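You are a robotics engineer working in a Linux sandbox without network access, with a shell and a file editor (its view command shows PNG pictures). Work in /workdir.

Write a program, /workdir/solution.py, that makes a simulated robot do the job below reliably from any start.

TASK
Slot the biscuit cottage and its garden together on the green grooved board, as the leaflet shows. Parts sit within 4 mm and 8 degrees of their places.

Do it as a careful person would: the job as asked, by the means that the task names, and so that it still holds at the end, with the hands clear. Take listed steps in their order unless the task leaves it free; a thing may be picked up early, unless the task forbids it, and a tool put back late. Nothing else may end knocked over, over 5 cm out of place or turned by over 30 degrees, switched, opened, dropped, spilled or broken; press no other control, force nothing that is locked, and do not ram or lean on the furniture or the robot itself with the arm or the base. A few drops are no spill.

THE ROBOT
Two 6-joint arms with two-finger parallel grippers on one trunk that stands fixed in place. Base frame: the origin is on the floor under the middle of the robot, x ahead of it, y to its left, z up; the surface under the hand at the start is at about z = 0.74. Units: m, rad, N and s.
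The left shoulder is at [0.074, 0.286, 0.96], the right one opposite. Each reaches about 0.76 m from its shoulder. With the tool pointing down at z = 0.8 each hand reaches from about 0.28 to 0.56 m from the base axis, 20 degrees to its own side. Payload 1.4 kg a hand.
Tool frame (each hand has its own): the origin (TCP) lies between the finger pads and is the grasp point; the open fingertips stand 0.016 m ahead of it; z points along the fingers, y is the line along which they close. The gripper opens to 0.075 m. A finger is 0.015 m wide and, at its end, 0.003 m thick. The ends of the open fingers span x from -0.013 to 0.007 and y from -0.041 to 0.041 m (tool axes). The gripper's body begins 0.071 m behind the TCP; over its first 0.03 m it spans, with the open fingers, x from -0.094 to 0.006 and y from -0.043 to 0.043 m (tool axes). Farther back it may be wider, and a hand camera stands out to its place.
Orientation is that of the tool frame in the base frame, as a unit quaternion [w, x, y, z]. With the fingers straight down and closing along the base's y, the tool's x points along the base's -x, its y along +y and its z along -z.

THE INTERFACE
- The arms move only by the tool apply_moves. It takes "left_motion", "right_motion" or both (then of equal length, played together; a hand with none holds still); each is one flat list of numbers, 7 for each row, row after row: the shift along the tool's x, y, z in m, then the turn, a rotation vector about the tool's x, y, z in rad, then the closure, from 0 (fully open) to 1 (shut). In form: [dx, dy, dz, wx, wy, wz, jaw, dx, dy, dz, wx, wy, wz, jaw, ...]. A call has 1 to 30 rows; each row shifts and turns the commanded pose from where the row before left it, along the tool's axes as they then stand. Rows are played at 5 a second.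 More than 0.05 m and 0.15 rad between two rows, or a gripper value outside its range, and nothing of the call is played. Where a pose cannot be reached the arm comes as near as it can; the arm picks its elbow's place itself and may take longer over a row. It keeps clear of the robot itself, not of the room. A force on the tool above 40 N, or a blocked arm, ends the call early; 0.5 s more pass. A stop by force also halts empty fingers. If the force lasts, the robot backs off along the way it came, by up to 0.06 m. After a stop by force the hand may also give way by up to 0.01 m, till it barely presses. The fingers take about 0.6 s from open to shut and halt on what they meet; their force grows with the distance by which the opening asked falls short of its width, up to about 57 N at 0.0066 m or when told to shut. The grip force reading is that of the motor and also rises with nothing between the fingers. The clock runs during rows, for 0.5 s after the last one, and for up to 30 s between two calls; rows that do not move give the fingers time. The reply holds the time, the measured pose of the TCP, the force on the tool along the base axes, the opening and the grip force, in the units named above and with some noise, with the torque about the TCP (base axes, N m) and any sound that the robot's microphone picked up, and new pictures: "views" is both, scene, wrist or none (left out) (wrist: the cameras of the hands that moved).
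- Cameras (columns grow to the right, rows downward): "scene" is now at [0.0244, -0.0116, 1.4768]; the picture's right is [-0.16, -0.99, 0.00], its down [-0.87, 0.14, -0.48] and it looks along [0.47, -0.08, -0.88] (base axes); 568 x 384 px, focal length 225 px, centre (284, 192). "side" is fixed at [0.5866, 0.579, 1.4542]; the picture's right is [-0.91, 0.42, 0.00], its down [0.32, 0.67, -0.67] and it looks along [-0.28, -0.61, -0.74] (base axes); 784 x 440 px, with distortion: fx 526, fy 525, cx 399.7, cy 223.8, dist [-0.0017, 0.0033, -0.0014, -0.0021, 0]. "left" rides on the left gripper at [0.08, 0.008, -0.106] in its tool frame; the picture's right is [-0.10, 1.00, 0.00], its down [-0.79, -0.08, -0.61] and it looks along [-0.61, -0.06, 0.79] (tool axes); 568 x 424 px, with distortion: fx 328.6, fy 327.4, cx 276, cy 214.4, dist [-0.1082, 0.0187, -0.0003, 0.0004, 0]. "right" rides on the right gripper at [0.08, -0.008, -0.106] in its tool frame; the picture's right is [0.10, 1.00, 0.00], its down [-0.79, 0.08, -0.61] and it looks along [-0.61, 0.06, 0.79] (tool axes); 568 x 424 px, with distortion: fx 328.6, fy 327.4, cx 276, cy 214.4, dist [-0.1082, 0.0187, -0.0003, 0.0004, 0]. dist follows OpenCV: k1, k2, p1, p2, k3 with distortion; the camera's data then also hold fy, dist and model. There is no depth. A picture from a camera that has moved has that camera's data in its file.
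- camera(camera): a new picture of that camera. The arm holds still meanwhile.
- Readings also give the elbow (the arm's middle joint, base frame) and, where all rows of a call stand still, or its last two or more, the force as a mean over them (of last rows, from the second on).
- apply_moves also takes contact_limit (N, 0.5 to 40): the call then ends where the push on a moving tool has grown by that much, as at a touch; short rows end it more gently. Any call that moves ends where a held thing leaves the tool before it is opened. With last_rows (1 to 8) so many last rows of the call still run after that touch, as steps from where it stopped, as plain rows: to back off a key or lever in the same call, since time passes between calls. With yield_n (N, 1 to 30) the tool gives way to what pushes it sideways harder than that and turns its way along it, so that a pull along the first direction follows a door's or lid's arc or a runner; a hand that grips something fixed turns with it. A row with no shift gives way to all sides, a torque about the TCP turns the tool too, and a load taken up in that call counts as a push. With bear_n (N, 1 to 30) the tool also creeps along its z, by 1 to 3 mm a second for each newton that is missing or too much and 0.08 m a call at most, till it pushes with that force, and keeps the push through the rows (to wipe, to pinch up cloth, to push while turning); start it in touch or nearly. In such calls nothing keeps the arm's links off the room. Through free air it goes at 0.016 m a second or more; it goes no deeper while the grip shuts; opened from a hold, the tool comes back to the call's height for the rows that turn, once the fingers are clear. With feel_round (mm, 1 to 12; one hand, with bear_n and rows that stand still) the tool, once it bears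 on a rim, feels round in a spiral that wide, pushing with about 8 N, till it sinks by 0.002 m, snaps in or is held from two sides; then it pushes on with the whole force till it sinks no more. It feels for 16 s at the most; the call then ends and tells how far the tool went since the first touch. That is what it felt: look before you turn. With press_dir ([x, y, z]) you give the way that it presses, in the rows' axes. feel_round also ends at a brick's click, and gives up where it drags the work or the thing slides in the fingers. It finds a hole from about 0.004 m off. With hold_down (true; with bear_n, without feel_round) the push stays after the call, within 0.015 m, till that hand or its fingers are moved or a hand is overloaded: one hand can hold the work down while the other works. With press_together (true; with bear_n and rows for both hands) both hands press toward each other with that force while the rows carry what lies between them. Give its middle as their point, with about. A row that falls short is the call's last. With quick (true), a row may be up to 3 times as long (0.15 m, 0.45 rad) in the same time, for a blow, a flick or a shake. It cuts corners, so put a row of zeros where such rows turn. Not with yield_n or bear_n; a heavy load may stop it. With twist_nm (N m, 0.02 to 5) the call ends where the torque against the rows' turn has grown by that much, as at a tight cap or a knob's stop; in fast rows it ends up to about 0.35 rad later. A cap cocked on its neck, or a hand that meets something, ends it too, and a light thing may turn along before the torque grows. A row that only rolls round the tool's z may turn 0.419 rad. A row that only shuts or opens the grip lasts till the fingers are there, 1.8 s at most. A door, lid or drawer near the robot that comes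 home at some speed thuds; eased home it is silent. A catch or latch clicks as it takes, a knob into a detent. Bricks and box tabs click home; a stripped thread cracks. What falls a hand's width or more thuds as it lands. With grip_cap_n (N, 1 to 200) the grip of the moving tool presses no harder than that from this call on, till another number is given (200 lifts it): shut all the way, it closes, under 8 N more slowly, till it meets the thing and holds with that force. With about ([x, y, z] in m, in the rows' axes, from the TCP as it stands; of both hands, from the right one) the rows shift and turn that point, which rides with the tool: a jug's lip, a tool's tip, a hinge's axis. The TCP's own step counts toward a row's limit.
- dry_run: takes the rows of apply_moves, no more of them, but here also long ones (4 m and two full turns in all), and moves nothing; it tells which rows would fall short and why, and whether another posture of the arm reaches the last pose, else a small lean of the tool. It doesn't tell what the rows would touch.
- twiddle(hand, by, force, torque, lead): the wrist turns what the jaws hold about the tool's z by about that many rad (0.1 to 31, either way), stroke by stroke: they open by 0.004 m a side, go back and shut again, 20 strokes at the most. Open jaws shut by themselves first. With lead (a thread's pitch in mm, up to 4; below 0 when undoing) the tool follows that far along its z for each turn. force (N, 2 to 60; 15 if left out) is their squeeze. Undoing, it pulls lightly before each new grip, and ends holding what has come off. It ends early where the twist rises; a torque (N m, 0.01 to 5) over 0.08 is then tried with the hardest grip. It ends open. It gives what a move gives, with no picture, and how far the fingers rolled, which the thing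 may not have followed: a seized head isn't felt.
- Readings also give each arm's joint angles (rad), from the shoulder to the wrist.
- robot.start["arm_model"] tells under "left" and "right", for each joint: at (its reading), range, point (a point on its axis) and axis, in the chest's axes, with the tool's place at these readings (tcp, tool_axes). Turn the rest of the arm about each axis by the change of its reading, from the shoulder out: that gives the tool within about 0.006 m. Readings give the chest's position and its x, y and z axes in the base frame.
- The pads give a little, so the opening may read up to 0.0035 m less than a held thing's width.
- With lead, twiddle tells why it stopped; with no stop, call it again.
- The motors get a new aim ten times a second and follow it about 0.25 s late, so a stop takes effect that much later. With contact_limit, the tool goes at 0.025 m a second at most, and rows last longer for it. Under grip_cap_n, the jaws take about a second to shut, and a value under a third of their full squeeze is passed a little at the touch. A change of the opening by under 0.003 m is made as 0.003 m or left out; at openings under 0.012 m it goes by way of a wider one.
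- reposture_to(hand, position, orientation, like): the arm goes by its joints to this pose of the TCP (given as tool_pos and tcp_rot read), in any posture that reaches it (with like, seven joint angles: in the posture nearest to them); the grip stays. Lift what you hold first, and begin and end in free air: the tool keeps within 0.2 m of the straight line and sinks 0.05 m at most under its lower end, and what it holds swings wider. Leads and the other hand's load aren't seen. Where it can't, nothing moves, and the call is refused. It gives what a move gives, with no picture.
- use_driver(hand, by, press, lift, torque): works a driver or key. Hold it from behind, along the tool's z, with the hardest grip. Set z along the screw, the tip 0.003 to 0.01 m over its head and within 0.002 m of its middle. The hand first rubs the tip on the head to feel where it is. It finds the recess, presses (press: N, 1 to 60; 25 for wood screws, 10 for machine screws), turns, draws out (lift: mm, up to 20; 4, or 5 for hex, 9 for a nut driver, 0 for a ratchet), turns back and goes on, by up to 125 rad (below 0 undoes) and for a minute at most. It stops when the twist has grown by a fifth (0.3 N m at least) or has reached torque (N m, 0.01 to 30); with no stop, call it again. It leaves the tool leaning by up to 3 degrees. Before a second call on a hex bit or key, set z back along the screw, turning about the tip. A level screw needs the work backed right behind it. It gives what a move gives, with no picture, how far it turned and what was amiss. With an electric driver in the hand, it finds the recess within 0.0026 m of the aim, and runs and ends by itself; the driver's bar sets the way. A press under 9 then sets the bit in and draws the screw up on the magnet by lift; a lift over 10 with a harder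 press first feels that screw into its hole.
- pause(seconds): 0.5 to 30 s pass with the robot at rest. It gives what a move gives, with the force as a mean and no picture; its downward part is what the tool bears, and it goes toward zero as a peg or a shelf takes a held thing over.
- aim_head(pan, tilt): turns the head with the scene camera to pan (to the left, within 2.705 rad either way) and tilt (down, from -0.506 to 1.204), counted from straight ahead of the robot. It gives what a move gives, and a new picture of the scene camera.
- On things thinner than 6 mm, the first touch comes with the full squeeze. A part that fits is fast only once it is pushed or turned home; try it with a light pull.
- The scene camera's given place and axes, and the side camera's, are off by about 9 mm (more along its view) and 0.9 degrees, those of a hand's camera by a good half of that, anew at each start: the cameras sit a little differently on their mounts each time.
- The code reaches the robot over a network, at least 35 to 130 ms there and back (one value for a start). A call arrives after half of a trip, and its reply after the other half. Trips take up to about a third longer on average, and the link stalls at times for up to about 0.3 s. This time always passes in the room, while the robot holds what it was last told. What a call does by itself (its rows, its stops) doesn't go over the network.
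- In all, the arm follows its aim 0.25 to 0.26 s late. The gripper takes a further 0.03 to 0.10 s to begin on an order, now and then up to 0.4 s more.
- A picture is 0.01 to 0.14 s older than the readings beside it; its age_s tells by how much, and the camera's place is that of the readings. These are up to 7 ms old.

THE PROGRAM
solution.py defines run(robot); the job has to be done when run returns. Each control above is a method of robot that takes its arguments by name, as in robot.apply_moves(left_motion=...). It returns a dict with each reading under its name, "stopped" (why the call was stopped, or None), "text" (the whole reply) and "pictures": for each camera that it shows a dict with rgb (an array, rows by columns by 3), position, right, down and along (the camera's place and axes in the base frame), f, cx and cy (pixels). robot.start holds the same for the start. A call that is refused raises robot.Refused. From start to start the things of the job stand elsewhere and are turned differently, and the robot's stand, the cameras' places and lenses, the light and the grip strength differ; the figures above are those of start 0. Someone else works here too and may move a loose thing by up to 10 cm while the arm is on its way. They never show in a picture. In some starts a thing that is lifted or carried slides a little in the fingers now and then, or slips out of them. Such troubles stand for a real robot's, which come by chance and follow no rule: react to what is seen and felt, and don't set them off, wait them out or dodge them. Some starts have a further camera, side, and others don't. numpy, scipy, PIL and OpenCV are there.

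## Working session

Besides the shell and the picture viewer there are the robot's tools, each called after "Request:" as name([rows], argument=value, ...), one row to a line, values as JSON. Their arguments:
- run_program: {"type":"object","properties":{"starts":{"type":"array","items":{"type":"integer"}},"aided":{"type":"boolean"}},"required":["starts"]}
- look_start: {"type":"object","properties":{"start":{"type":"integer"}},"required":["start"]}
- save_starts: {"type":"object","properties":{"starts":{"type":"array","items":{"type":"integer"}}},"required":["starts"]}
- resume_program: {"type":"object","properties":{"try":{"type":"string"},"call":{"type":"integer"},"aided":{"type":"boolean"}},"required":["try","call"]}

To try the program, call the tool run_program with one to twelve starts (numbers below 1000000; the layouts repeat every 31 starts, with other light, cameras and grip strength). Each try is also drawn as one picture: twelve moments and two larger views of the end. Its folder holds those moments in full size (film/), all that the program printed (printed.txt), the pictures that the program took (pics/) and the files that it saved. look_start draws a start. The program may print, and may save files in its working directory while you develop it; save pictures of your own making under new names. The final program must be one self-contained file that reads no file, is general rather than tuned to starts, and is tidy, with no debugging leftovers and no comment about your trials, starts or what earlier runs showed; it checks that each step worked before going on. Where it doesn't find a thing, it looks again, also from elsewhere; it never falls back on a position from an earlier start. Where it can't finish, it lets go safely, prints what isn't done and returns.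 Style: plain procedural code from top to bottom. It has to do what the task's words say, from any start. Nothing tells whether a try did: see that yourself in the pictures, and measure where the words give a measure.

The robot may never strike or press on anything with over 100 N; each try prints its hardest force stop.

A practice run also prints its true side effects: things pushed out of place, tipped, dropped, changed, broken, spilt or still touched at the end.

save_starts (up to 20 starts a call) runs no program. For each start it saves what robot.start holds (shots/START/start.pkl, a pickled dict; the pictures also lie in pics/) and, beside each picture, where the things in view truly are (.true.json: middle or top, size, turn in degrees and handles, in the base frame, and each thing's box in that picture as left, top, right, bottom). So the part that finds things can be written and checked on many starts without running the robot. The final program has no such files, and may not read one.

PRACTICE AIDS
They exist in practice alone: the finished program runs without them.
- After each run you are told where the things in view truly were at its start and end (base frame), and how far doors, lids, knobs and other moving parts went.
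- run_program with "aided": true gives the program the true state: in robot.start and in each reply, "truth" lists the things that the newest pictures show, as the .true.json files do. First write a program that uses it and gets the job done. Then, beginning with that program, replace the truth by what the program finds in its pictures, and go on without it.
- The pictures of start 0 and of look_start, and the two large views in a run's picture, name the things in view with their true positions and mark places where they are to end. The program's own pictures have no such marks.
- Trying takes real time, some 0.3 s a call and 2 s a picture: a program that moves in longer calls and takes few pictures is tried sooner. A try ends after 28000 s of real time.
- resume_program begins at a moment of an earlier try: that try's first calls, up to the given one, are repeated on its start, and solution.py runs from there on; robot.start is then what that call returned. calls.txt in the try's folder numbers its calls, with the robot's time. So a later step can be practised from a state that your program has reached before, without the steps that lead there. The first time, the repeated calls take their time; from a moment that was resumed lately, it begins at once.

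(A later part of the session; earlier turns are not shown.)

```bash
cd /workdir && cat src/f_world.py src/g_plan.py
```

```text
# ---------------------------------------------------------------- what is where (a Kalman filter)
# Each thing (shoulders and cameras too) has a pose in its parent's frame and six unknowns: the error
# of that pose. Each arm has twelve more: the lasting errors of its joint readings, and their play.

def spread(x, y, z, roll, pitch, yaw):
    """A covariance from uncertainties in mm and degrees."""
    return np.diag(np.square([x * MM, y * MM, z * MM, roll * DEG, pitch * DEG, yaw * DEG]))


def on_table(shift_mm, turn_deg):
    return spread(shift_mm, shift_mm, 0.01, 0.01, 0.01, turn_deg)


JOINT_ERROR, JOINT_PLAY, TOOL_ERROR = 0.045, 0.0025, 4 * MM
SHOULDER_ERROR = spread(15, 15, 15, 1e-4, 1e-4, 1e-4)
MOUNT_ERROR = spread(3, 4, 6, 0.35, 0.35, 0.35)
HEAD_ERROR = spread(8, 8, 10, 0.7, 0.7, 0.7)
FIT_ERROR = spread(0.15, 0.15, 0.15, 0.07, 0.07, 0.07)
EDGE_ON_ERROR = spread(3, 0, 3, 0, 3, 0)
SIZE_ERROR = 0.003
GROOVE_PLAY = spread(0.8, 0.4, 0.15, 0.5, 0.15, 0.4)
GOOD_SHARE = 0.45


def reset_unknowns(world, name, cov):
    if name not in world["slots"]:
        world["slots"][name] = slice(len(world["cov"]), len(world["cov"]) + 6)
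        world["cov"] = np.pad(world["cov"], (0, 6))
    slot = world["slots"][name]
    world["cov"][slot, :] = world["cov"][:, slot] = 0
    world["cov"][slot, slot] = cov


def put(world, name, kind, parent, local, cov):
    world["things"][name] = {"kind": kind, "parent": parent, "local": local}
    reset_unknowns(world, name, cov)


def loosen(world, name, cov):
    slot = world["slots"][name]
    world["cov"][slot, slot] += cov


def read_pose(reading, hand):
    w, x, y, z = reading[hand + "_tcp_rot"]
    pose = shift(*reading[hand + "_tool_pos"])
    pose[:3, :3] = Rotation.from_quat([x, y, z, w]).as_matrix()
    return pose


def joint_bias(world, hand):
    return world["bias"][hand + " error"] + world["bias"][hand + " play"]


def shoulder_of(world, hand):
    return world["things"][hand + " shoulder"]["local"]


def true_joints(world, hand):
    return world["joints"][hand] + joint_bias(world, hand)


def take_reading(world, reading):
    """Notes where the arms are; a joint that has moved has taken up its play anew."""
    world["reading"] = reading
    for hand in HANDS:
        joints = joints_for(SHOULDER[hand], read_pose(reading, hand))
        kept = np.exp(-np.abs(joints - world["joints"].get(hand, joints)) / 0.02)
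        world["joints"][hand] = joints
        slot = world["slots"][hand + " play"]
        world["bias"][hand + " play"] *= kept
        world["cov"][slot, :] *= kept[:, None]
        world["cov"][:, slot] *= kept
        world["cov"][slot, slot] += np.diag((1 - kept ** 2) * JOINT_PLAY ** 2)


def new_world(robot):
    """The arms as they read at the start: their joints may be well off, but the tools lie near where they read."""
    world = {"robot": robot, "things": {}, "slots": {}, "cov": np.zeros((0, 0)), "bias": {}, "joints": {},
             "aim": {}, "jaw": {}, "lens": {}, "random": np.random.default_rng(0), "failed": [], "drawn in": False,
             "corners": np.array([(0.45, -0.33, TABLE_Z), (0.45, 0.2, TABLE_Z)])}
    for hand in HANDS:
        for name, sigma in ((hand + " error", JOINT_ERROR), (hand + " play", JOINT_PLAY)):
            world["bias"][name] = np.zeros(6)
            reset_unknowns(world, name, np.eye(6) * sigma ** 2)
        put(world, hand + " shoulder", None, None, SHOULDER[hand], SHOULDER_ERROR)
        world["aim"][hand], world["jaw"][hand] = read_pose(robot.start, hand), 0.0
        picture = robot.start["pictures"].get(hand) or robot.camera(camera=hand)["pictures"][hand]
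        world["lens"][hand] = make_view(picture)
        put(world, hand + " camera", None, hand, inv(world["aim"][hand]) @ camera_pose(picture), MOUNT_ERROR)
    take_reading(world, robot.start)
    for hand in HANDS:
        rates = rates_of(world, hand, pose_of(world, hand))[:3]
        both = world["cov"] @ rates.T
        world["cov"] -= both @ np.linalg.solve(rates @ both + np.eye(3) * TOOL_ERROR ** 2, both.T)
    return world


def pose_of(world, name):
    if name is None:
        return np.eye(4)
    if name in HANDS:
        return links_at(shoulder_of(world, name), true_joints(world, name))[-1]
    thing = world["things"][name]
    return pose_of(world, thing["parent"]) @ thing["local"]


def rates_of(world, name, frame):
    """How a thing moves, in this frame, with each of the filter's unknowns."""
    rates = np.zeros((6, len(world["cov"])))
    while name in world["things"]:
        rates[:, world["slots"][name]] = adjoint(inv(frame) @ pose_of(world, name))
        name = world["things"][name]["parent"]
    if name in HANDS:
        links = links_at(shoulder_of(world, name), true_joints(world, name))
        rates[:, world["slots"][name + " shoulder"]] = adjoint(inv(frame) @ shoulder_of(world, name))
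        screws = np.transpose([adjoint(inv(frame) @ link)[:, 3 + axis] for link, axis in zip(links, JOINT_AXES)])
        rates[:, world["slots"][name + " error"]] = rates[:, world["slots"][name + " play"]] = screws
    return rates


def children(world, parent):
    return [name for name, thing in world["things"].items() if thing["parent"] == parent and thing["kind"]]


def bodies_of(world, names):
    return [{"pose": pose_of(world, name), "solids": SHAPES[world["things"][name]["kind"]]} for name in names]


def all_but(world, names):
    return [name for name, thing in world["things"].items() if thing["kind"] and name not in names]


def arm_now(world, hand):
    return arm_bodies(shoulder_of(world, hand), true_joints(world, hand), world["reading"][hand + "_grip_width"] + MM)


def occluders(world, camera, names):
    """Everything but these things that may stand in the camera's way."""
    bodies = bodies_of(world, all_but(world, names))
    for hand in HANDS:
        bodies += arm_now(world, hand)[:3 if camera == hand + " camera" else None]
    return bodies


def own_axes(world, name, cov):
    """A covariance in a thing's own axes, from one given at the tool that holds it, or else in the room's axes."""
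    parent, pose = world["things"][name]["parent"], pose_of(world, name)
    turned = adjoint(inv(pose) @ (pose_of(world, parent) if parent in HANDS else shift(*pose[:3, 3])))
    return turned @ cov @ turned.T


def showing(world, name):
    """What a thing is known by: itself and what stands on it, but a white rack on the white mat by its parts alone."""
    return [name] * (name not in RACK_GROOVES) + children(world, name)


def track(world, view, name, slacks=()):
    """Matches a thing to the picture and, if it fits, learns from that.

    Each slack is a way in which the thing may have been displaced; one is taken only if it fits
    clearly better. Returns the share of edges that match, or None where the thing is out of sight."""
    view["pose"], frame, group = pose_of(world, view["camera"]), pose_of(world, name), showing(world, name)
    movers, others = bodies_of(world, group), occluders(world, view["camera"], group)
    rates = rates_of(world, name, frame) - rates_of(world, view["camera"], frame)
    sight = carry(inv(frame), view["pose"][:3, 3])
    known = rates @ world["cov"] @ rates.T + FIT_ERROR
    known[:3, :3] += np.outer(sight, sight) * SIZE_ERROR ** 2
    if world["things"][name]["kind"] in HALF_OUTLINES and abs(unit(sight)[1]) < 0.3:
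        known += EDGE_ON_ERROR
    best = None
    for slack in [np.zeros((6, 6))] + [own_axes(world, name, slack) for slack in slacks]:
        result = fit(view, movers, others, frame, known + slack)
        if result and (best is None or result["share"] > best["share"] + 0.05):
            best = dict(result, slack=slack)
        if best and best["share"] > 0.9:
            break
    if best is None or best["count"] < 12:
        return None
    if best["share"] >= GOOD_SHARE:
        loosen(world, name, best["slack"])
        prior = known + best["slack"]
        gain = world["cov"] @ rates.T @ np.linalg.inv(prior)
        world["cov"] -= gain @ (prior - best["cov"]) @ gain.T
        change = gain @ best["six"]
        for key, slot in world["slots"].items():
            if key in world["bias"]:
                world["bias"][key] += change[slot]
            elif key in world["things"]:
                world["things"][key]["local"] = world["things"][key]["local"] @ from_six(change[slot])
    return best["share"]


def put_rack(world, rack, pose, cov):
    put(world, rack, rack, None, pose, cov)
    for number, (kind, x, y, heading) in enumerate(RACK_GROOVES[rack]):
        put(world, f"{kind} {number + 1}", kind, rack, spot(x, y, RACK_TOP, heading), GROOVE_PLAY)


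# ---------------------------------------------------------------- keeping clear

ARM_PADS = np.concatenate([np.full(len(solid["skin"]), solid["pad"])
                           for body in arm_bodies(np.eye(4), np.zeros(6), 0) for solid in body["solids"]])
UP = np.array([0.0, 0.0, 1.0])
FAR = 0.04


def other(hand):
    return HANDS[1 - HANDS.index(hand)]


def mark_room(world):
    """Boxes to keep out of: the table, the robot's own plate, and what may stand right of, left of and behind the kit."""
    points = np.r_[world["corners"], skin_of(bodies_of(world, ["board", *RACK_GROOVES]))]
    points = points[points[:, 2] > TABLE_Z / 2]
    world["corners"] = np.array([points.min(0), points.max(0)])
    right, left = world["corners"][:, 1].min() - 0.1, world["corners"][:, 1].max()
    back = world["corners"][:, 0].max() + 0.015
    world["room"] = np.array(
        [[(-1, -1, 0), (2, 1, TABLE_Z - 0.008)], [(-1, -0.45, 0.797), (0.168, 0.45, 0.854)],
         [(-1, -2, 0), (2, right, 2)], [(0.15, left + 0.04, 0), (2, 1, TABLE_Z + 0.02)],
         [(pose_of(world, "house rack")[0, 3] - 0.09, left + 0.065, 0), (2, 1, 0.9)]]
        + [[(back + 0.4 * height, right + 0.2, 0), (2, 1, TABLE_Z + height + 0.06)] for height in np.arange(0, 0.25, 0.03)])


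def surroundings(world, without, arms=()):
    """What a hand has to keep clear of: the room, all things but those named, and these bodies of the other arm."""
    return {"things": cKDTree(skin_of(bodies_of(world, all_but(world, without))), balanced_tree=False),
            "room": world["room"], "arm": cKDTree(skin_of(arms) if arms else [(9, 9, 9)])}


def gap(around, points, pads):
    """The least distance of these padded points from the surroundings, up to FAR."""
    low, high, least = points.min(0) - FAR, points.max(0) + FAR, FAR
    for tree, margin in ((around["things"], 0.0), (around["arm"], 0.02)):
        limit = least + margin + pads
        near = ((points > tree.mins - limit[:, None]) & (points < tree.maxes + limit[:, None])).all(1)
        if near.any():
            away = tree.query(points[near], eps=0.1, distance_upper_bound=limit[near].max())[0]
            least = min(least, (away - pads[near]).min() - margin)
    for box in around["room"][((around["room"][:, 0] < high) & (around["room"][:, 1] > low)).all(1)]:
        outside = points - np.clip(points, *box)
        least = min(least, np.sqrt(np.einsum("ij,ij->i", outside, outside).min()))
    return least


def arm_gap(around, shoulder, joints, opening):
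    return gap(around, skin_of(arm_bodies(shoulder, joints, opening)), ARM_PADS)


def strain(world, hand, tool):
    """The cost of a tool pose near the arm's limits; infinite beyond them."""
    joints = joints_for(shoulder_of(world, hand), tool) - joint_bias(world, hand)
    spare = leeway(joints)
    return 6 * max(0.0, 0.16 - spare) + 2 * max(0.0, 1.0 - joints[2]) if spare > 0.04 else np.inf


# ---------------------------------------------------------------- choosing a grip

# x and z (mm) of spots where the fingers may pinch a biscuit's faces, and what each costs.
FACE_GRIPS = {
    "wall": [(0, 50, 0), (18, 50, 0.1), (47, 48, 0.6)],
    "gable": [(0, 86, 0), (22, 76, 0.2), (45, 55, 0.7)],
    "cleft tree": [(11, 58, 0), (19, 42, 0.2)],
    "pointed tree": [(17, 47, 0.2), (22, 32, 0.4), (0, 88, 0.8)],
    "toadstool": [(0, 39, 0)], "frog": [(0, 42, 0)], "gate": [(0, 37, 0)],
    "fence": [(0, 30, 0), (17, 30, 0.2)],
}
# Height and width (mm) where they may close on two edges instead, and what that costs.
EDGE_GRIPS = {
    "wall": [(55, 60.8, 1.5)], "gable": [(110, 7.6, 0.6)], "cleft tree": [(58, 43, 0.7), (36, 58, 0.8)],
    "pointed tree": [(58, 43, 0.4), (36, 58, 0.6)], "toadstool": [(25, 44, 1.0)], "frog": [(38, 42, 0.7)],
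    "gate": [(27, 44, 0.4), (33, 44, 0.7)], "fence": [(25, 68, 0.9), (31, 68, 1.2)],
}
# How far above its place (mm) a part first meets what takes it.
ENTRY = {"gable": 60, "pointed tree": 72, "roof": 13, "gumdrop": 10}
HOVER = 9 * MM
DETOUR = 1.5


def grips_for(kind):
    """The ways to hold a part: the tool's pose in the part's frame, the width held, the cost."""
    grips = []
    for lean in np.arange(-70, 71, 7) * DEG:
        tool = turn(y=lean) @ DOWN
        across = turn(z=90 * DEG) @ tool
        cost = 0.8 * lean ** 2
        for x, z, extra in FACE_GRIPS.get(kind, []):
            grips += [(spot(side * x, 0, z, 0) @ tool, 8, cost + extra, True) for side in (-1, 1)[not x:]]
        for z, width, extra in EDGE_GRIPS.get(kind, []):
            grips.append((spot(0, 0, z, 0) @ across @ shift(z=-6 * MM), width, cost + extra, False))
        tip = shift(z=-FINGERTIP)
        dip = 6.5 * abs(np.sin(lean))
        if kind == "roof" and abs(lean) < 50 * DEG:
            grips += [(spot(x, 0, 0.5 + dip, 0) @ tool @ tip, 58, 2 * cost + abs(x) / 40, False) for x in (-14, 0, 14)]
        if kind == "gumdrop":
            grips.append((spot(0, 0, 2.5 + dip / 2, 0) @ tool @ tip @ shift(z=-4 * MM * abs(lean)), 24, cost, False))
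    part, palm = cKDTree(SKINS[kind]), skin_of([{"pose": np.eye(4), "solids": PALM + HAND_CAMERA}])
    return [{"tool": tool, "width": width * MM, "cost": cost, "face": face} for tool, width, cost, face in grips
            if part.query(carry(tool, palm))[0].min() > 10 * MM]


GRIPS = {kind: grips_for(kind) for kind in ORDER}


def likenesses(kind):
    """The turns that leave a part looking the same."""
    count = 18 if kind == "gumdrop" else 2
    return [turn(z=2 * np.pi * i / count) for i in range(count)]


def opening_for(grip, spare):
    """The fingers' opening with this much to spare on either side, as far as there is room for it."""
    return min(grip["width"] + 2 * (min(spare, 3 * MM) if 0.06 < grip["width"] < 0.062 else spare), FULL_OPENING)


def way_out(pose):
    """The direction in which a part leaves the seat that it has in this pose."""
    return pose[:3, 2] if pose[2, 2] > 0.7 else UP


def seat_at(parent, local, entry, cost=0.0, tilt=np.eye(4), name=None):
    """A seat that a part meets entry above it; it is let go there, displaced by tilt."""
    return {"parent": parent, "local": local, "entry": entry, "cost": cost, "tilt": tilt, "name": name}


def seats_for(kind, place):
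    """Where the hand needs it, a roof is hooked over its tabs too flat, or a foot set in its groove askew."""
    if kind == "roof":
        hinge = shift(y=29 * MM)
        tilts = [(6 * angle, hinge @ turn(x=-angle) @ inv(hinge)) for angle in np.array([0, 9, 17, 24]) * DEG]
    else:
        angles = (0,) if kind in ENTRY else (0, -4, 4, -7, 7)
        tilts = [(abs(angle) / 4, shift(z=abs(angle) * MM / 4) @ turn(x=angle * DEG)) for angle in angles]
    return [seat_at("board", place, ENTRY.get(kind, RAIL) * MM, cost, tilt) for cost, tilt in tilts]


def stations(world, hand, grip, kind, seats):
    """Each way in which the hand reaches one of these seats with this grip, cheapest first."""
    found = []
    for seat in seats:
        pose = pose_of(world, seat["parent"]) @ seat["local"]
        for likeness in likenesses(kind):
            low = pose @ seat["tilt"] @ likeness @ grip["tool"]
            high = shift(*way_out(pose) * (seat["entry"] + HOVER)) @ low
            cost = strain(world, hand, low)
            cost = max(cost, strain(world, hand, high)) if np.isfinite(cost) else cost
            if np.isfinite(cost):
                found.append(dict(seat, likeness=likeness, tools=(low, high), cost=cost + seat["cost"]))
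    return sorted(found, key=lambda station: station["cost"])


def best_station(around, shoulder, found, opening, budget):
    """The cheapest of these stations once the room round the hand is counted in."""
    best = None
    for station in found:
        if station["cost"] >= budget:
            break
        room = min(arm_gap(around[station["name"]], shoulder, joints_for(shoulder, tool), opening)
                   for tool in station["tools"])
        cost = station["cost"] + (max(0.0, 8 * MM - room) / (5 * MM)) ** 2
        if room > 1.5 * MM and cost < budget:
            best, budget = dict(station, cost=cost), cost
    return best


def plan_move(world, kind, sources, targets):
    """The best hand and grip for taking a part from one of the sources to one of the targets; None if there is none."""
    options = []
    for hand in HANDS:
        for grip in GRIPS[kind]:
            picks = stations(world, hand, grip, kind, sources)
            places = picks and stations(world, hand, grip, kind, targets)
            if places:
                grip = dict(grip, cost=grip["cost"] + sum(
                    failed["hand"] == hand and np.trace(inv(failed["grip"]["tool"]) @ grip["tool"]) > 3.9
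                    for failed in world["failed"]))
                options.append((grip["cost"] + picks[0]["cost"] + places[0]["cost"], hand, grip, picks, places))
    around = {seat["name"]: surroundings(world, [seat["name"]]) for seat in sources}
    best = {"cost": np.inf}
    for least, hand, grip, picks, places in sorted(options, key=lambda option: option[0]):
        if least >= best["cost"]:
            break
        budget, shoulder = best["cost"] - grip["cost"], shoulder_of(world, hand)
        pick = best_station(around, shoulder, picks, opening_for(grip, 8 * MM), budget - places[0]["cost"])
        place = pick and best_station({None: around[pick["name"]]}, shoulder, places, opening_for(grip, 4 * MM),
                                      budget - pick["cost"])
        if place:
            best = {"cost": grip["cost"] + pick["cost"] + place["cost"], "hand": hand, "grip": grip,
                    "pick": pick, "place": place, "targets": targets}
    return best if "hand" in best else None


def resting_seats(world, kind, names):
    """Where a part may wait for a second grip: in a free groove or, a flat one, on a free spot of the table."""
    if kind in GROOVE_LENGTH:
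        seats = [seat_at(parent, spot(x, y, top, heading), RAIL * MM)
                 for parent, top, grooves in [("board", LAWN_TOP, BOARD_GROOVES),
                                              *((rack, RACK_TOP, RACK_GROOVES[rack]) for rack in RACK_GROOVES)]
                 for owner, x, y, heading in grooves if GROOVE_LENGTH[owner] > GROOVE_LENGTH[kind] - 4]
    else:
        seats = [seat_at(None, shift(x, y, TABLE_Z) @ turn(z=heading * DEG), 0.0)
                 for x in (0.26, 0.32, 0.38) for y in np.arange(-0.24, 0.25, 0.04)
                 for heading in ((0, 45, 90, 135) if kind == "roof" else (0,))]
    around = surroundings(world, [])
    skin = SKINS[kind][SKINS[kind][:, 2] > (RAIL + 8) * MM] if kind in GROOVE_LENGTH else SKINS[kind]
    return [seat for seat in seats
            if around["things"].query(carry(pose_of(world, seat["parent"]) @ seat["local"], skin))[0].min() > 7 * MM]


def plan_route(world, kind, names, place):
    """The next move toward filling this place with one of these parts: straight there, or to a resting seat."""
    sources = [seat_at(world["things"][name]["parent"], world["things"][name]["local"], RAIL * MM, name=name)
               for name in names]
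    best = plan_move(world, kind, sources, seats_for(kind, place))
    if best is None or best["cost"] > 2 * DETOUR:
        rests = []
        for seat in resting_seats(world, kind, names):
            onward = plan_move(world, kind, [seat], seats_for(kind, place))
            if onward:
                rests.append(dict(seat, cost=onward["cost"] + DETOUR))
        first = plan_move(world, kind, sources, rests)
        if first and (best is None or first["cost"] < best["cost"]):
            best = first
    return best
```

```bash
cd /workdir && cat src/h_move.py src/i_look.py
```

```text
# ---------------------------------------------------------------- moving

PARK = {hand: joints_for(SHOULDER[hand], shift(0.25, y, 0.99) @ turn(y=-0.2) @ DOWN)
        for hand, y in zip(HANDS, (0.35, -0.32))}
LEVERS = np.array([0.5, 0.5, 0.45, 0.3, 0.22, 0.13])
MOST_LEAD = 14 * MM


def as_read(world, hand, joints):
    """The pose that the tool reads when the joints truly stand at these angles."""
    return links_at(SHOULDER[hand], joints - joint_bias(world, hand))[-1]


def lead_of(world, hand):
    """How far the commanded pose lies from where the tool has come to rest, in the tool's axes."""
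    return to_six(inv(read_pose(world["reading"], hand)) @ world["aim"][hand])


def between(start, end, step):
    six = to_six(inv(start) @ end)
    count = int(np.ceil(max(np.linalg.norm(six[:3]) / step, np.linalg.norm(six[3:]) / min(0.145, 5 * step), 1)))
    return [start @ from_six(six * (i + 1) / count) for i in range(count)]


def play(world, hand, aims, step=0.03, **options):
    """Leads the commanded pose through these aims and lets the arm come to rest; False where it was cut short."""
    poses = [world["aim"][hand]]
    for aim in aims:
        poses += between(poses[-1], aim, step)
    rows = [[*to_six(inv(a) @ b), world["jaw"][hand]] for a, b in zip(poses, poses[1:] + poses[-1:])]
    for first in range(0, len(rows), 30):
        reply = world["robot"].apply_moves(**{hand + "_motion": np.ravel(rows[first:first + 30]).tolist()}, **options)
        take_reading(world, reply)
        if reply["stopped"] or "out of reach" in reply["text"]:
            world["aim"][hand] = read_pose(reply, hand)
            return False
    world["aim"][hand] = poses[-1]
    return True


def set_opening(world, hand, opening):
    world["jaw"][hand] = float(np.clip(1 - opening / FULL_OPENING, 0, 1))


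def shortened(vector, most):
    return vector * min(1, most / (np.linalg.norm(vector) + 1e-9))


def glide(world, hand, goal, step=6 * MM):
    """Goes straight to this tool pose, keeping the lead that the joints' friction needs but no more."""
    lead, axes = lead_of(world, hand), read_pose(world["reading"], hand)[:3, :3]
    ahead = axes @ lead[:3]
    ahead = np.r_[shortened(ahead[:2], 4.5 * MM), shortened(ahead[2:], 7 * MM)]
    lead = np.r_[ahead @ axes, shortened(lead[3:], 1.5 * DEG)]
    joints = np.clip(joints_for(shoulder_of(world, hand), goal) - joint_bias(world, hand), JOINT_LOW, JOINT_HIGH)
    return play(world, hand, [links_at(SHOULDER[hand], joints)[-1] @ from_six(lead)], step)


def reach(world, hand, goal, tolerance, tries=4):
    """Glides to this tool pose until the readings agree; False if it is held up.

    The tolerance is one length, or three in the tool's axes."""
    for _ in range(tries):
        miss = to_six(inv(goal) @ pose_of(world, hand))
        if (np.abs(miss[:3]) < tolerance).all() and np.abs(miss[3:]).max() < 1.5 * DEG:
            break
        if not glide(world, hand, goal) or np.linalg.norm(lead_of(world, hand)[:3]) > MOST_LEAD:
            return False
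    return True


def relax(world, hand):
    """Takes the push off the tool."""
    play(world, hand, [read_pose(world["reading"], hand)])


def sway(world, hand, first, second):
    """Leads the tool twice round the ellipse with these half axes, while its push stays."""
    points = [np.sin(angle) * first + np.cos(angle) * second for angle in np.arange(25) * np.pi / 6]
    return play(world, hand, [shift(*point) @ world["aim"][hand] for point in points] + [world["aim"][hand]])


def lifted(shoulder, joints, height):
    """The joints with the tool raised by this much, and drawn in as far as the reach demands."""
    tool = links_at(shoulder, joints)[-1]
    inward = unit((shoulder - tool)[:3, 3] * (1, 1, 0))
    for back in np.arange(0, 0.17, 0.02) if height else ():
        joints = joints_for(shoulder, shift(*(UP * height + inward * back)) @ tool)
        joints = np.clip(joints, JOINT_LOW + 0.12, JOINT_HIGH - 0.12)
        if joints[2] > 0.65:
            break
    return joints


def joint_line(start, end, step):
    count = int(np.ceil(np.linalg.norm((end - start) * LEVERS) / step + 1e-6))
    return [start + (end - start) * (i + 1) / count for i in range(count)]


def room_along(world, around, hand, start, end, opening, floor):
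    """The least room round the arm and what it holds on this line of joints; it stops looking below floor."""
    held = carry(inv(pose_of(world, hand)), np.r_[np.zeros((0, 3)), *(
        skin_of(bodies_of(world, [name]))[::4] for name in children(world, hand))])
    room, line = FAR, joint_line(start, end, 0.022)
    for joints in line[::4] + line[2::4] + line[1::2]:
        arm = arm_bodies(shoulder_of(world, hand), joints, opening)
        room = min(room, gap(around, np.r_[skin_of(arm)[::2], carry(arm[2]["pose"], held)],
                             np.r_[ARM_PADS[::2], np.zeros(len(held))]))
        if room <= floor:
            break
    return room


def find_path(world, hand, goal, opening, arms):
    """Up, across and down again, no higher than it takes: the corners in joints, and the room they leave."""
    around = surroundings(world, children(world, hand), arms)
    ends = []
    for joints in (true_joints(world, hand), goal):
        floor = min(room_along(world, around, hand, joints, joints, opening, -1), 8 * MM) - 3 * MM
        vias = {height: lifted(shoulder_of(world, hand), joints, height) for height in (0, 0.025, 0.05, 0.085, 0.12, 0.17)}
        ends.append([])
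        for height, via in vias.items():
            if room_along(world, around, hand, ends[-1][-1][1] if ends[-1] else via, via, opening, floor) <= floor:
                break
            ends[-1].append((height, via))
    paths = [(a + b, [first, last]) for a, first in ends[0] for b, last in ends[1]]
    paths += [(1 + a + b, [first, PARK[hand], last]) for a, first in ends[0][-2:] for b, last in ends[1][-2:]]
    best, most = None, 0.0
    for _, vias in sorted(paths, key=lambda path: path[0]):
        room = min(room_along(world, around, hand, a, b, opening, most + 2 * MM) for a, b in zip(vias, vias[1:]))
        if room > most + 2 * MM:
            best, most = vias + [goal], room
        if most > 28 * MM:
            break
    return best, most


def travel(world, hand, goal, opening=None):
    """Takes the arm through free air to these joint angles; an empty other hand makes way if need be."""
    width = max(opening or 0, world["reading"][hand + "_grip_width"])
    path, room = find_path(world, hand, goal, width, arm_now(world, other(hand)))
    apart = cKDTree(skin_of(arm_now(world, other(hand)))).query(skin_of(arm_bodies(shoulder_of(world, hand), goal, width)))
    crowded = (room < 20 * MM or apart[0].min() < 60 * MM) and goal is not PARK[hand]
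    if crowded and not children(world, other(hand)) and not parked(world, other(hand)):
        park(world, other(hand))
        path, room = find_path(world, hand, goal, width, arm_now(world, other(hand)))
    if room < 5 * MM:
        return False
    if opening is not None:
        set_opening(world, hand, opening)
    if np.linalg.norm(lead_of(world, hand)[:3]) > MOST_LEAD:
        world["aim"][hand] = read_pose(world["reading"], hand)
    line = [true_joints(world, hand)]
    for corner, step in zip(path, (0.025, *[0.05] * (len(path) - 2), 0.02)):
        if np.abs(corner - line[-1]).max() > 1e-3:
            line += joint_line(line[-1], corner, step) + [corner]
    return play(world, hand, [as_read(world, hand, joints) for joints in line[1:]], 0.048)


def parked(world, hand):
    return np.abs(true_joints(world, hand) - PARK[hand]).max() < 0.15


def park(world, hand):
    return parked(world, hand) or travel(world, hand, PARK[hand])


# ---------------------------------------------------------------- looking for things

NUDGED = (on_table(3, 2), on_table(10, 7))
UNSETTLED = (spread(3, 3, 5, 5, 5, 4),)
CELL = 3 * MM
NOWHERE = shift(0.4, 0, 0)
HEAD_SQUARES = [(0.42, y) for y in (-0.32, 0, 0.32)], 0.24


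def look(world, camera):
    """A new view from this camera."""
    view = make_view(world["robot"].camera(camera=camera)["pictures"][camera])
    view["camera"] = camera + " camera"
    if view["camera"] not in world["things"]:
        put(world, view["camera"], None, None, view["pose"], HEAD_ERROR)
    view["pose"] = pose_of(world, view["camera"])
    return view


def painted(view, bodies, points):
    """The colour, as its difference from the mat's, that the bodies show toward each of these points."""
    eye = view["pose"][:3, 3]
    paint = cast(bodies, eye, unit(points.reshape(-1, 3) - eye))[1].reshape(points.shape[:2])
    return tones(RGB)[paint, 1:] - tones(RGB[PAINT["mat"]])[1:], paint


def level_grid(middle, half, z):
    line = np.arange(-round(half / CELL), round(half / CELL) + 1) * CELL
    return np.stack(np.meshgrid(middle[0] + line, middle[1] + line, [z], indexing="ij"), -1)[:, :, 0]


def unexplained(world, view, names, grid):
    """The picture's colours on this grid, blank wherever things other than those named account for them."""
    expected, paint = painted(view, occluders(world, view["camera"], names), grid)
    pixels = project(view, grid.reshape(-1, 3)).reshape(*grid.shape[:2], 2)
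    seen = sample(view["tones"], pixels)[..., 1:]
    shown = in_picture(view, pixels, 1) & (paint != PAINT["finger"])
    whites = view["tones"][(view["tones"][..., 0] > np.median(view["tones"][..., 0]))
                           & (np.abs(view["tones"][..., 1:]).max(-1) < 0.2)]
    seen = seen - (np.median(whites[:, 1:], axis=0) if len(whites) else 0)
    for number in np.unique(paint):
        colour = (tones(RGB[number]) - tones(RGB[PAINT["mat"]]))[1:]
        share = np.clip(seen @ colour / (colour @ colour + 1e-6), 0, 1.3)
        alike = np.linalg.norm(seen - share[..., None] * colour, axis=-1) < 0.06 + 0.18 * np.linalg.norm(colour)
        shown &= ~(alike & (cv2.dilate((paint == number).astype(np.uint8), np.ones((5, 5))) > 0))
    return (seen * shown[..., None]).astype(np.float32)


def sightings(world, view, name, rest, middle, half):
    """The likeliest poses of a thing that lies as rest does, near middle; best first, each with its score."""
    names = [name, *children(world, name)]
    bodies = [dict(body, pose=inv(pose_of(world, name)) @ body["pose"]) for body in bodies_of(world, names)]
    skin = carry(rest, skin_of(bodies[name in RACK_GROOVES:]))
    radius, level = np.linalg.norm(skin[:, :2], axis=1).max() + 0.01, TABLE_Z + skin[:, 2].mean()
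    patch = level_grid(middle, radius, level)
    seen = unexplained(world, view, names, level_grid(middle, half + radius, level))
    kind = world["things"][name]["kind"]
    found = []
    for heading in np.arange(0, {"gumdrop": 1, "roof": 180}.get(kind, 360), 6 if radius > 0.09 else 10) * DEG:
        pose = shift(*middle[:2], TABLE_Z) @ turn(z=heading) @ rest
        colours, _ = painted(view, [dict(body, pose=pose @ body["pose"]) for body in bodies], patch)
        colours = cv2.GaussianBlur(colours, (0, 0), 0.8)
        mask = cv2.dilate((np.abs(colours).max(-1) > 0.1).astype(np.float32), np.ones((7, 7)))
        score = 2 * cv2.matchTemplate(seen, colours, cv2.TM_CCORR) / (
            cv2.matchTemplate((seen ** 2).sum(-1), mask, cv2.TM_CCORR) + (colours ** 2).sum() + 1e-6)
        for cell in np.argwhere((score == cv2.dilate(score, np.ones((9, 9)))) & (score > 0.3)):
            found.append((score[tuple(cell)], shift(*(cell - (np.array(score.shape) - 1) / 2) * CELL) @ pose))
    return sorted(found, key=lambda sighting: -sighting[0])


def distinct(found, count):
    """The first few of these sightings that differ in place or heading."""
    kept = []
    for score, pose in sorted(found, key=lambda sighting: -sighting[0]):
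        if all(np.linalg.norm(pose[:3, 3] - k[:3, 3]) > 0.02 or pose[:3, 0] @ k[:3, 0] < 0.8 for _, k in kept):
            kept.append((score, pose))
    return kept[:count]


def viewpoints(world, hand, point, distances, elevations, count=600):
    """Random reachable joint angles at which the hand's camera has this point in the clear part of its picture."""
    random, mount = world["random"], world["things"][hand + " camera"]["local"]
    bearing = np.arctan2(*(point - SHOULDER[hand][:3, 3])[1::-1])
    for _ in range(count):
        sight = turn(z=bearing + random.uniform(-1.9, 1.9)) @ turn(y=np.pi / 2 + random.uniform(*elevations) * DEG)
        camera = (shift(*point) @ sight @ shift(z=-random.uniform(*distances)) @ turn(z=random.uniform(-np.pi, np.pi))
                  @ turn(x=-random.uniform(6, 20) * DEG))
        if strain(world, hand, camera @ inv(mount)) < 0.3:
            yield joints_for(shoulder_of(world, hand), camera @ inv(mount)), camera


def watch(world, hand, names, distances=(0.2, 0.36), elevations=(20, 60), unlike=None):
    """Moves this hand to where its camera sees the most of these things, and otherwise than from the point unlike."""
    if children(world, hand):
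        return False
    movers = bodies_of(world, names)
    around = surroundings(world, [], arm_now(world, other(hand)))
    others = bodies_of(world, all_but(world, names)) + arm_now(world, other(hand))
    shoulder, middle, choices = shoulder_of(world, hand), skin_of(movers).mean(0), []
    for joints, camera in viewpoints(world, hand, middle, distances, elevations, 3000):
        if arm_gap(around, shoulder, joints, FULL_OPENING) > 20 * MM:
            edges = visible_edges(dict(world["lens"][hand], pose=camera), movers,
                                  others + arm_bodies(shoulder, joints, FULL_OPENING)[:3])
            sight = unit(middle - camera[:3, 3])
            score = edges["weight"].sum() / np.sqrt(np.linalg.norm(middle - camera[:3, 3])) if edges else 0
            if world["things"][names[0]]["kind"] in (*HALF_OUTLINES, "roof"):
                score *= 0.3 + abs(sight @ (movers[0]["pose"] @ movers[0]["solids"][0]["frame"])[:3, 2])
            if unlike is not None:
                score *= 0.2 + np.linalg.norm(np.cross(sight, unit(middle - unlike)))
            choices.append((score, joints))
        if len(choices) == 20:
            break
    choices.sort(key=lambda choice: -choice[0])
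    return any(score > 0 and travel(world, hand, joints, FULL_OPENING) for score, joints in choices[:10])


def fits(share):
    return share is not None and share >= GOOD_SHARE


def missing(world, name):
    return pose_of(world, name)[2, 3] < TABLE_Z / 2


def nearest_first(point):
    return HANDS if point[1] > -0.02 else HANDS[::-1]


def confirm(world, view, name):
    """Tracks what a thing stands on and then the thing itself; the share of its edges that match."""
    parent = world["things"][name]["parent"]
    if parent:
        track(world, view, parent, NUDGED)
    return track(world, view, name, UNSETTLED if parent else NUDGED)


def inspect(world, name):
    """Takes a close look at a thing, if need be with each hand; True if it is there."""
    return any(watch(world, hand, showing(world, name), (0.2, 0.28), (35, 80))
               and fits(confirm(world, look(world, hand), name))
               for hand in nearest_first(pose_of(world, name)[:3, 3]))


def lay_down(world, name, pose):
    """Notes a thing as lying free on the table at about this pose."""
    world["things"][name].update(parent=None, local=pose)
    reset_unknowns(world, name, own_axes(world, name, on_table(5, 4)))


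def resting_pose(kind):
    return shift(z=4 * MM) @ UPRIGHT @ shift(z=-SKINS[kind][:, 2].mean()) if kind in HALF_OUTLINES else np.eye(4)


def table_sightings(world, view, name, middles, half):
    rest = resting_pose(world["things"][name]["kind"])
    return distinct([sighting for middle in middles for sighting in sightings(world, view, name, rest, middle, half)], 2)


def outlooks(world, near):
    """Views of the table, each with the middles and half width of the squares that it shows.

    The head's comes first, then the hands', beginning near this point."""
    for hand in HANDS:
        park(world, hand)
    yield look(world, "scene"), *HEAD_SQUARES
    spots = sorted((np.array((x, y, TABLE_Z)) for x in (0.3, 0.5) for y in (-0.33, -0.11, 0.11, 0.33)),
                   key=lambda point: np.linalg.norm(point - near))
    for point in [np.r_[near[:2], TABLE_Z]] * 2 + spots:
        for hand in nearest_first(point):
            around = surroundings(world, [], arm_now(world, other(hand)))
            clear = (joints for joints, _ in viewpoints(world, hand, point, (0.3, 0.38), (55, 90))
                     if arm_gap(around, shoulder_of(world, hand), joints, FULL_OPENING) == FAR)
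            joints = None if children(world, hand) else next(clear, None)
            if joints is not None and travel(world, hand, joints, FULL_OPENING):
                yield look(world, hand), [point], 0.14
                break


def seek(world, name):
    """Searches the table for a thing that is not where it was; True once a close look has confirmed it."""
    near = pose_of(world, name)[:3, 3]
    lay_down(world, name, NOWHERE)
    for view, middles, half in outlooks(world, near):
        for _, pose in table_sightings(world, view, name, middles, half):
            lay_down(world, name, pose)
            track(world, view, name)
            if inspect(world, name):
                mark_room(world)
                return True
            lay_down(world, name, NOWHERE)
    return False


def calibrate(world, hand):
    """Learns the arm's errors from views of the board in widely differing postures; True if enough of them fit."""
    around = surroundings(world, [], arm_now(world, other(hand)))
    choices = [joints for joints, _ in viewpoints(world, hand, pose_of(world, "board")[:3, 3], (0.22, 0.3), (45, 90))
               if arm_gap(around, shoulder_of(world, hand), joints, FULL_OPENING) > 0.035]
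    postures, learned = [], 0
    while choices and len(postures) < 5:
        postures.append(max(choices, key=lambda joints: min(np.linalg.norm(joints - p) for p in postures or [PARK[hand]])))
    for joints in sorted(postures, key=lambda joints: joints[5]):
        if travel(world, hand, joints, FULL_OPENING):
            if not (fits(track(world, look(world, hand), "board")) or seek(world, "board")):
                return False
            learned += 1
    return learned >= 3


def survey(world):
    """Finds the kit from the head, and with the board learns how the arms and their cameras truly stand."""
    put(world, "board", "board", None, NOWHERE, on_table(5, 4))
    for rack in RACK_GROOVES:
        put_rack(world, rack, NOWHERE, on_table(5, 4))
    for kind in ("roof", "gumdrop"):
        for number in (1, 2):
            put(world, f"{kind} {number}", kind, None, NOWHERE, on_table(5, 4))
    mark_room(world)
    for hand in HANDS:
        park(world, hand)
    world["robot"].aim_head(pan=0.0, tilt=1.05)
    view = look(world, "scene")
    for name in children(world, None):
        for _, pose in table_sightings(world, view, name, *HEAD_SQUARES)[:1]:
            lay_down(world, name, pose)
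            track(world, view, name)
    mark_room(world)
    if missing(world, "board") and not seek(world, "board"):
        return False
    if not all(calibrate(world, hand) and park(world, hand) for hand in HANDS):
        return False
    found = all(inspect(world, name) or seek(world, name) for name in children(world, None)[1:])
    mark_room(world)
    return found
```

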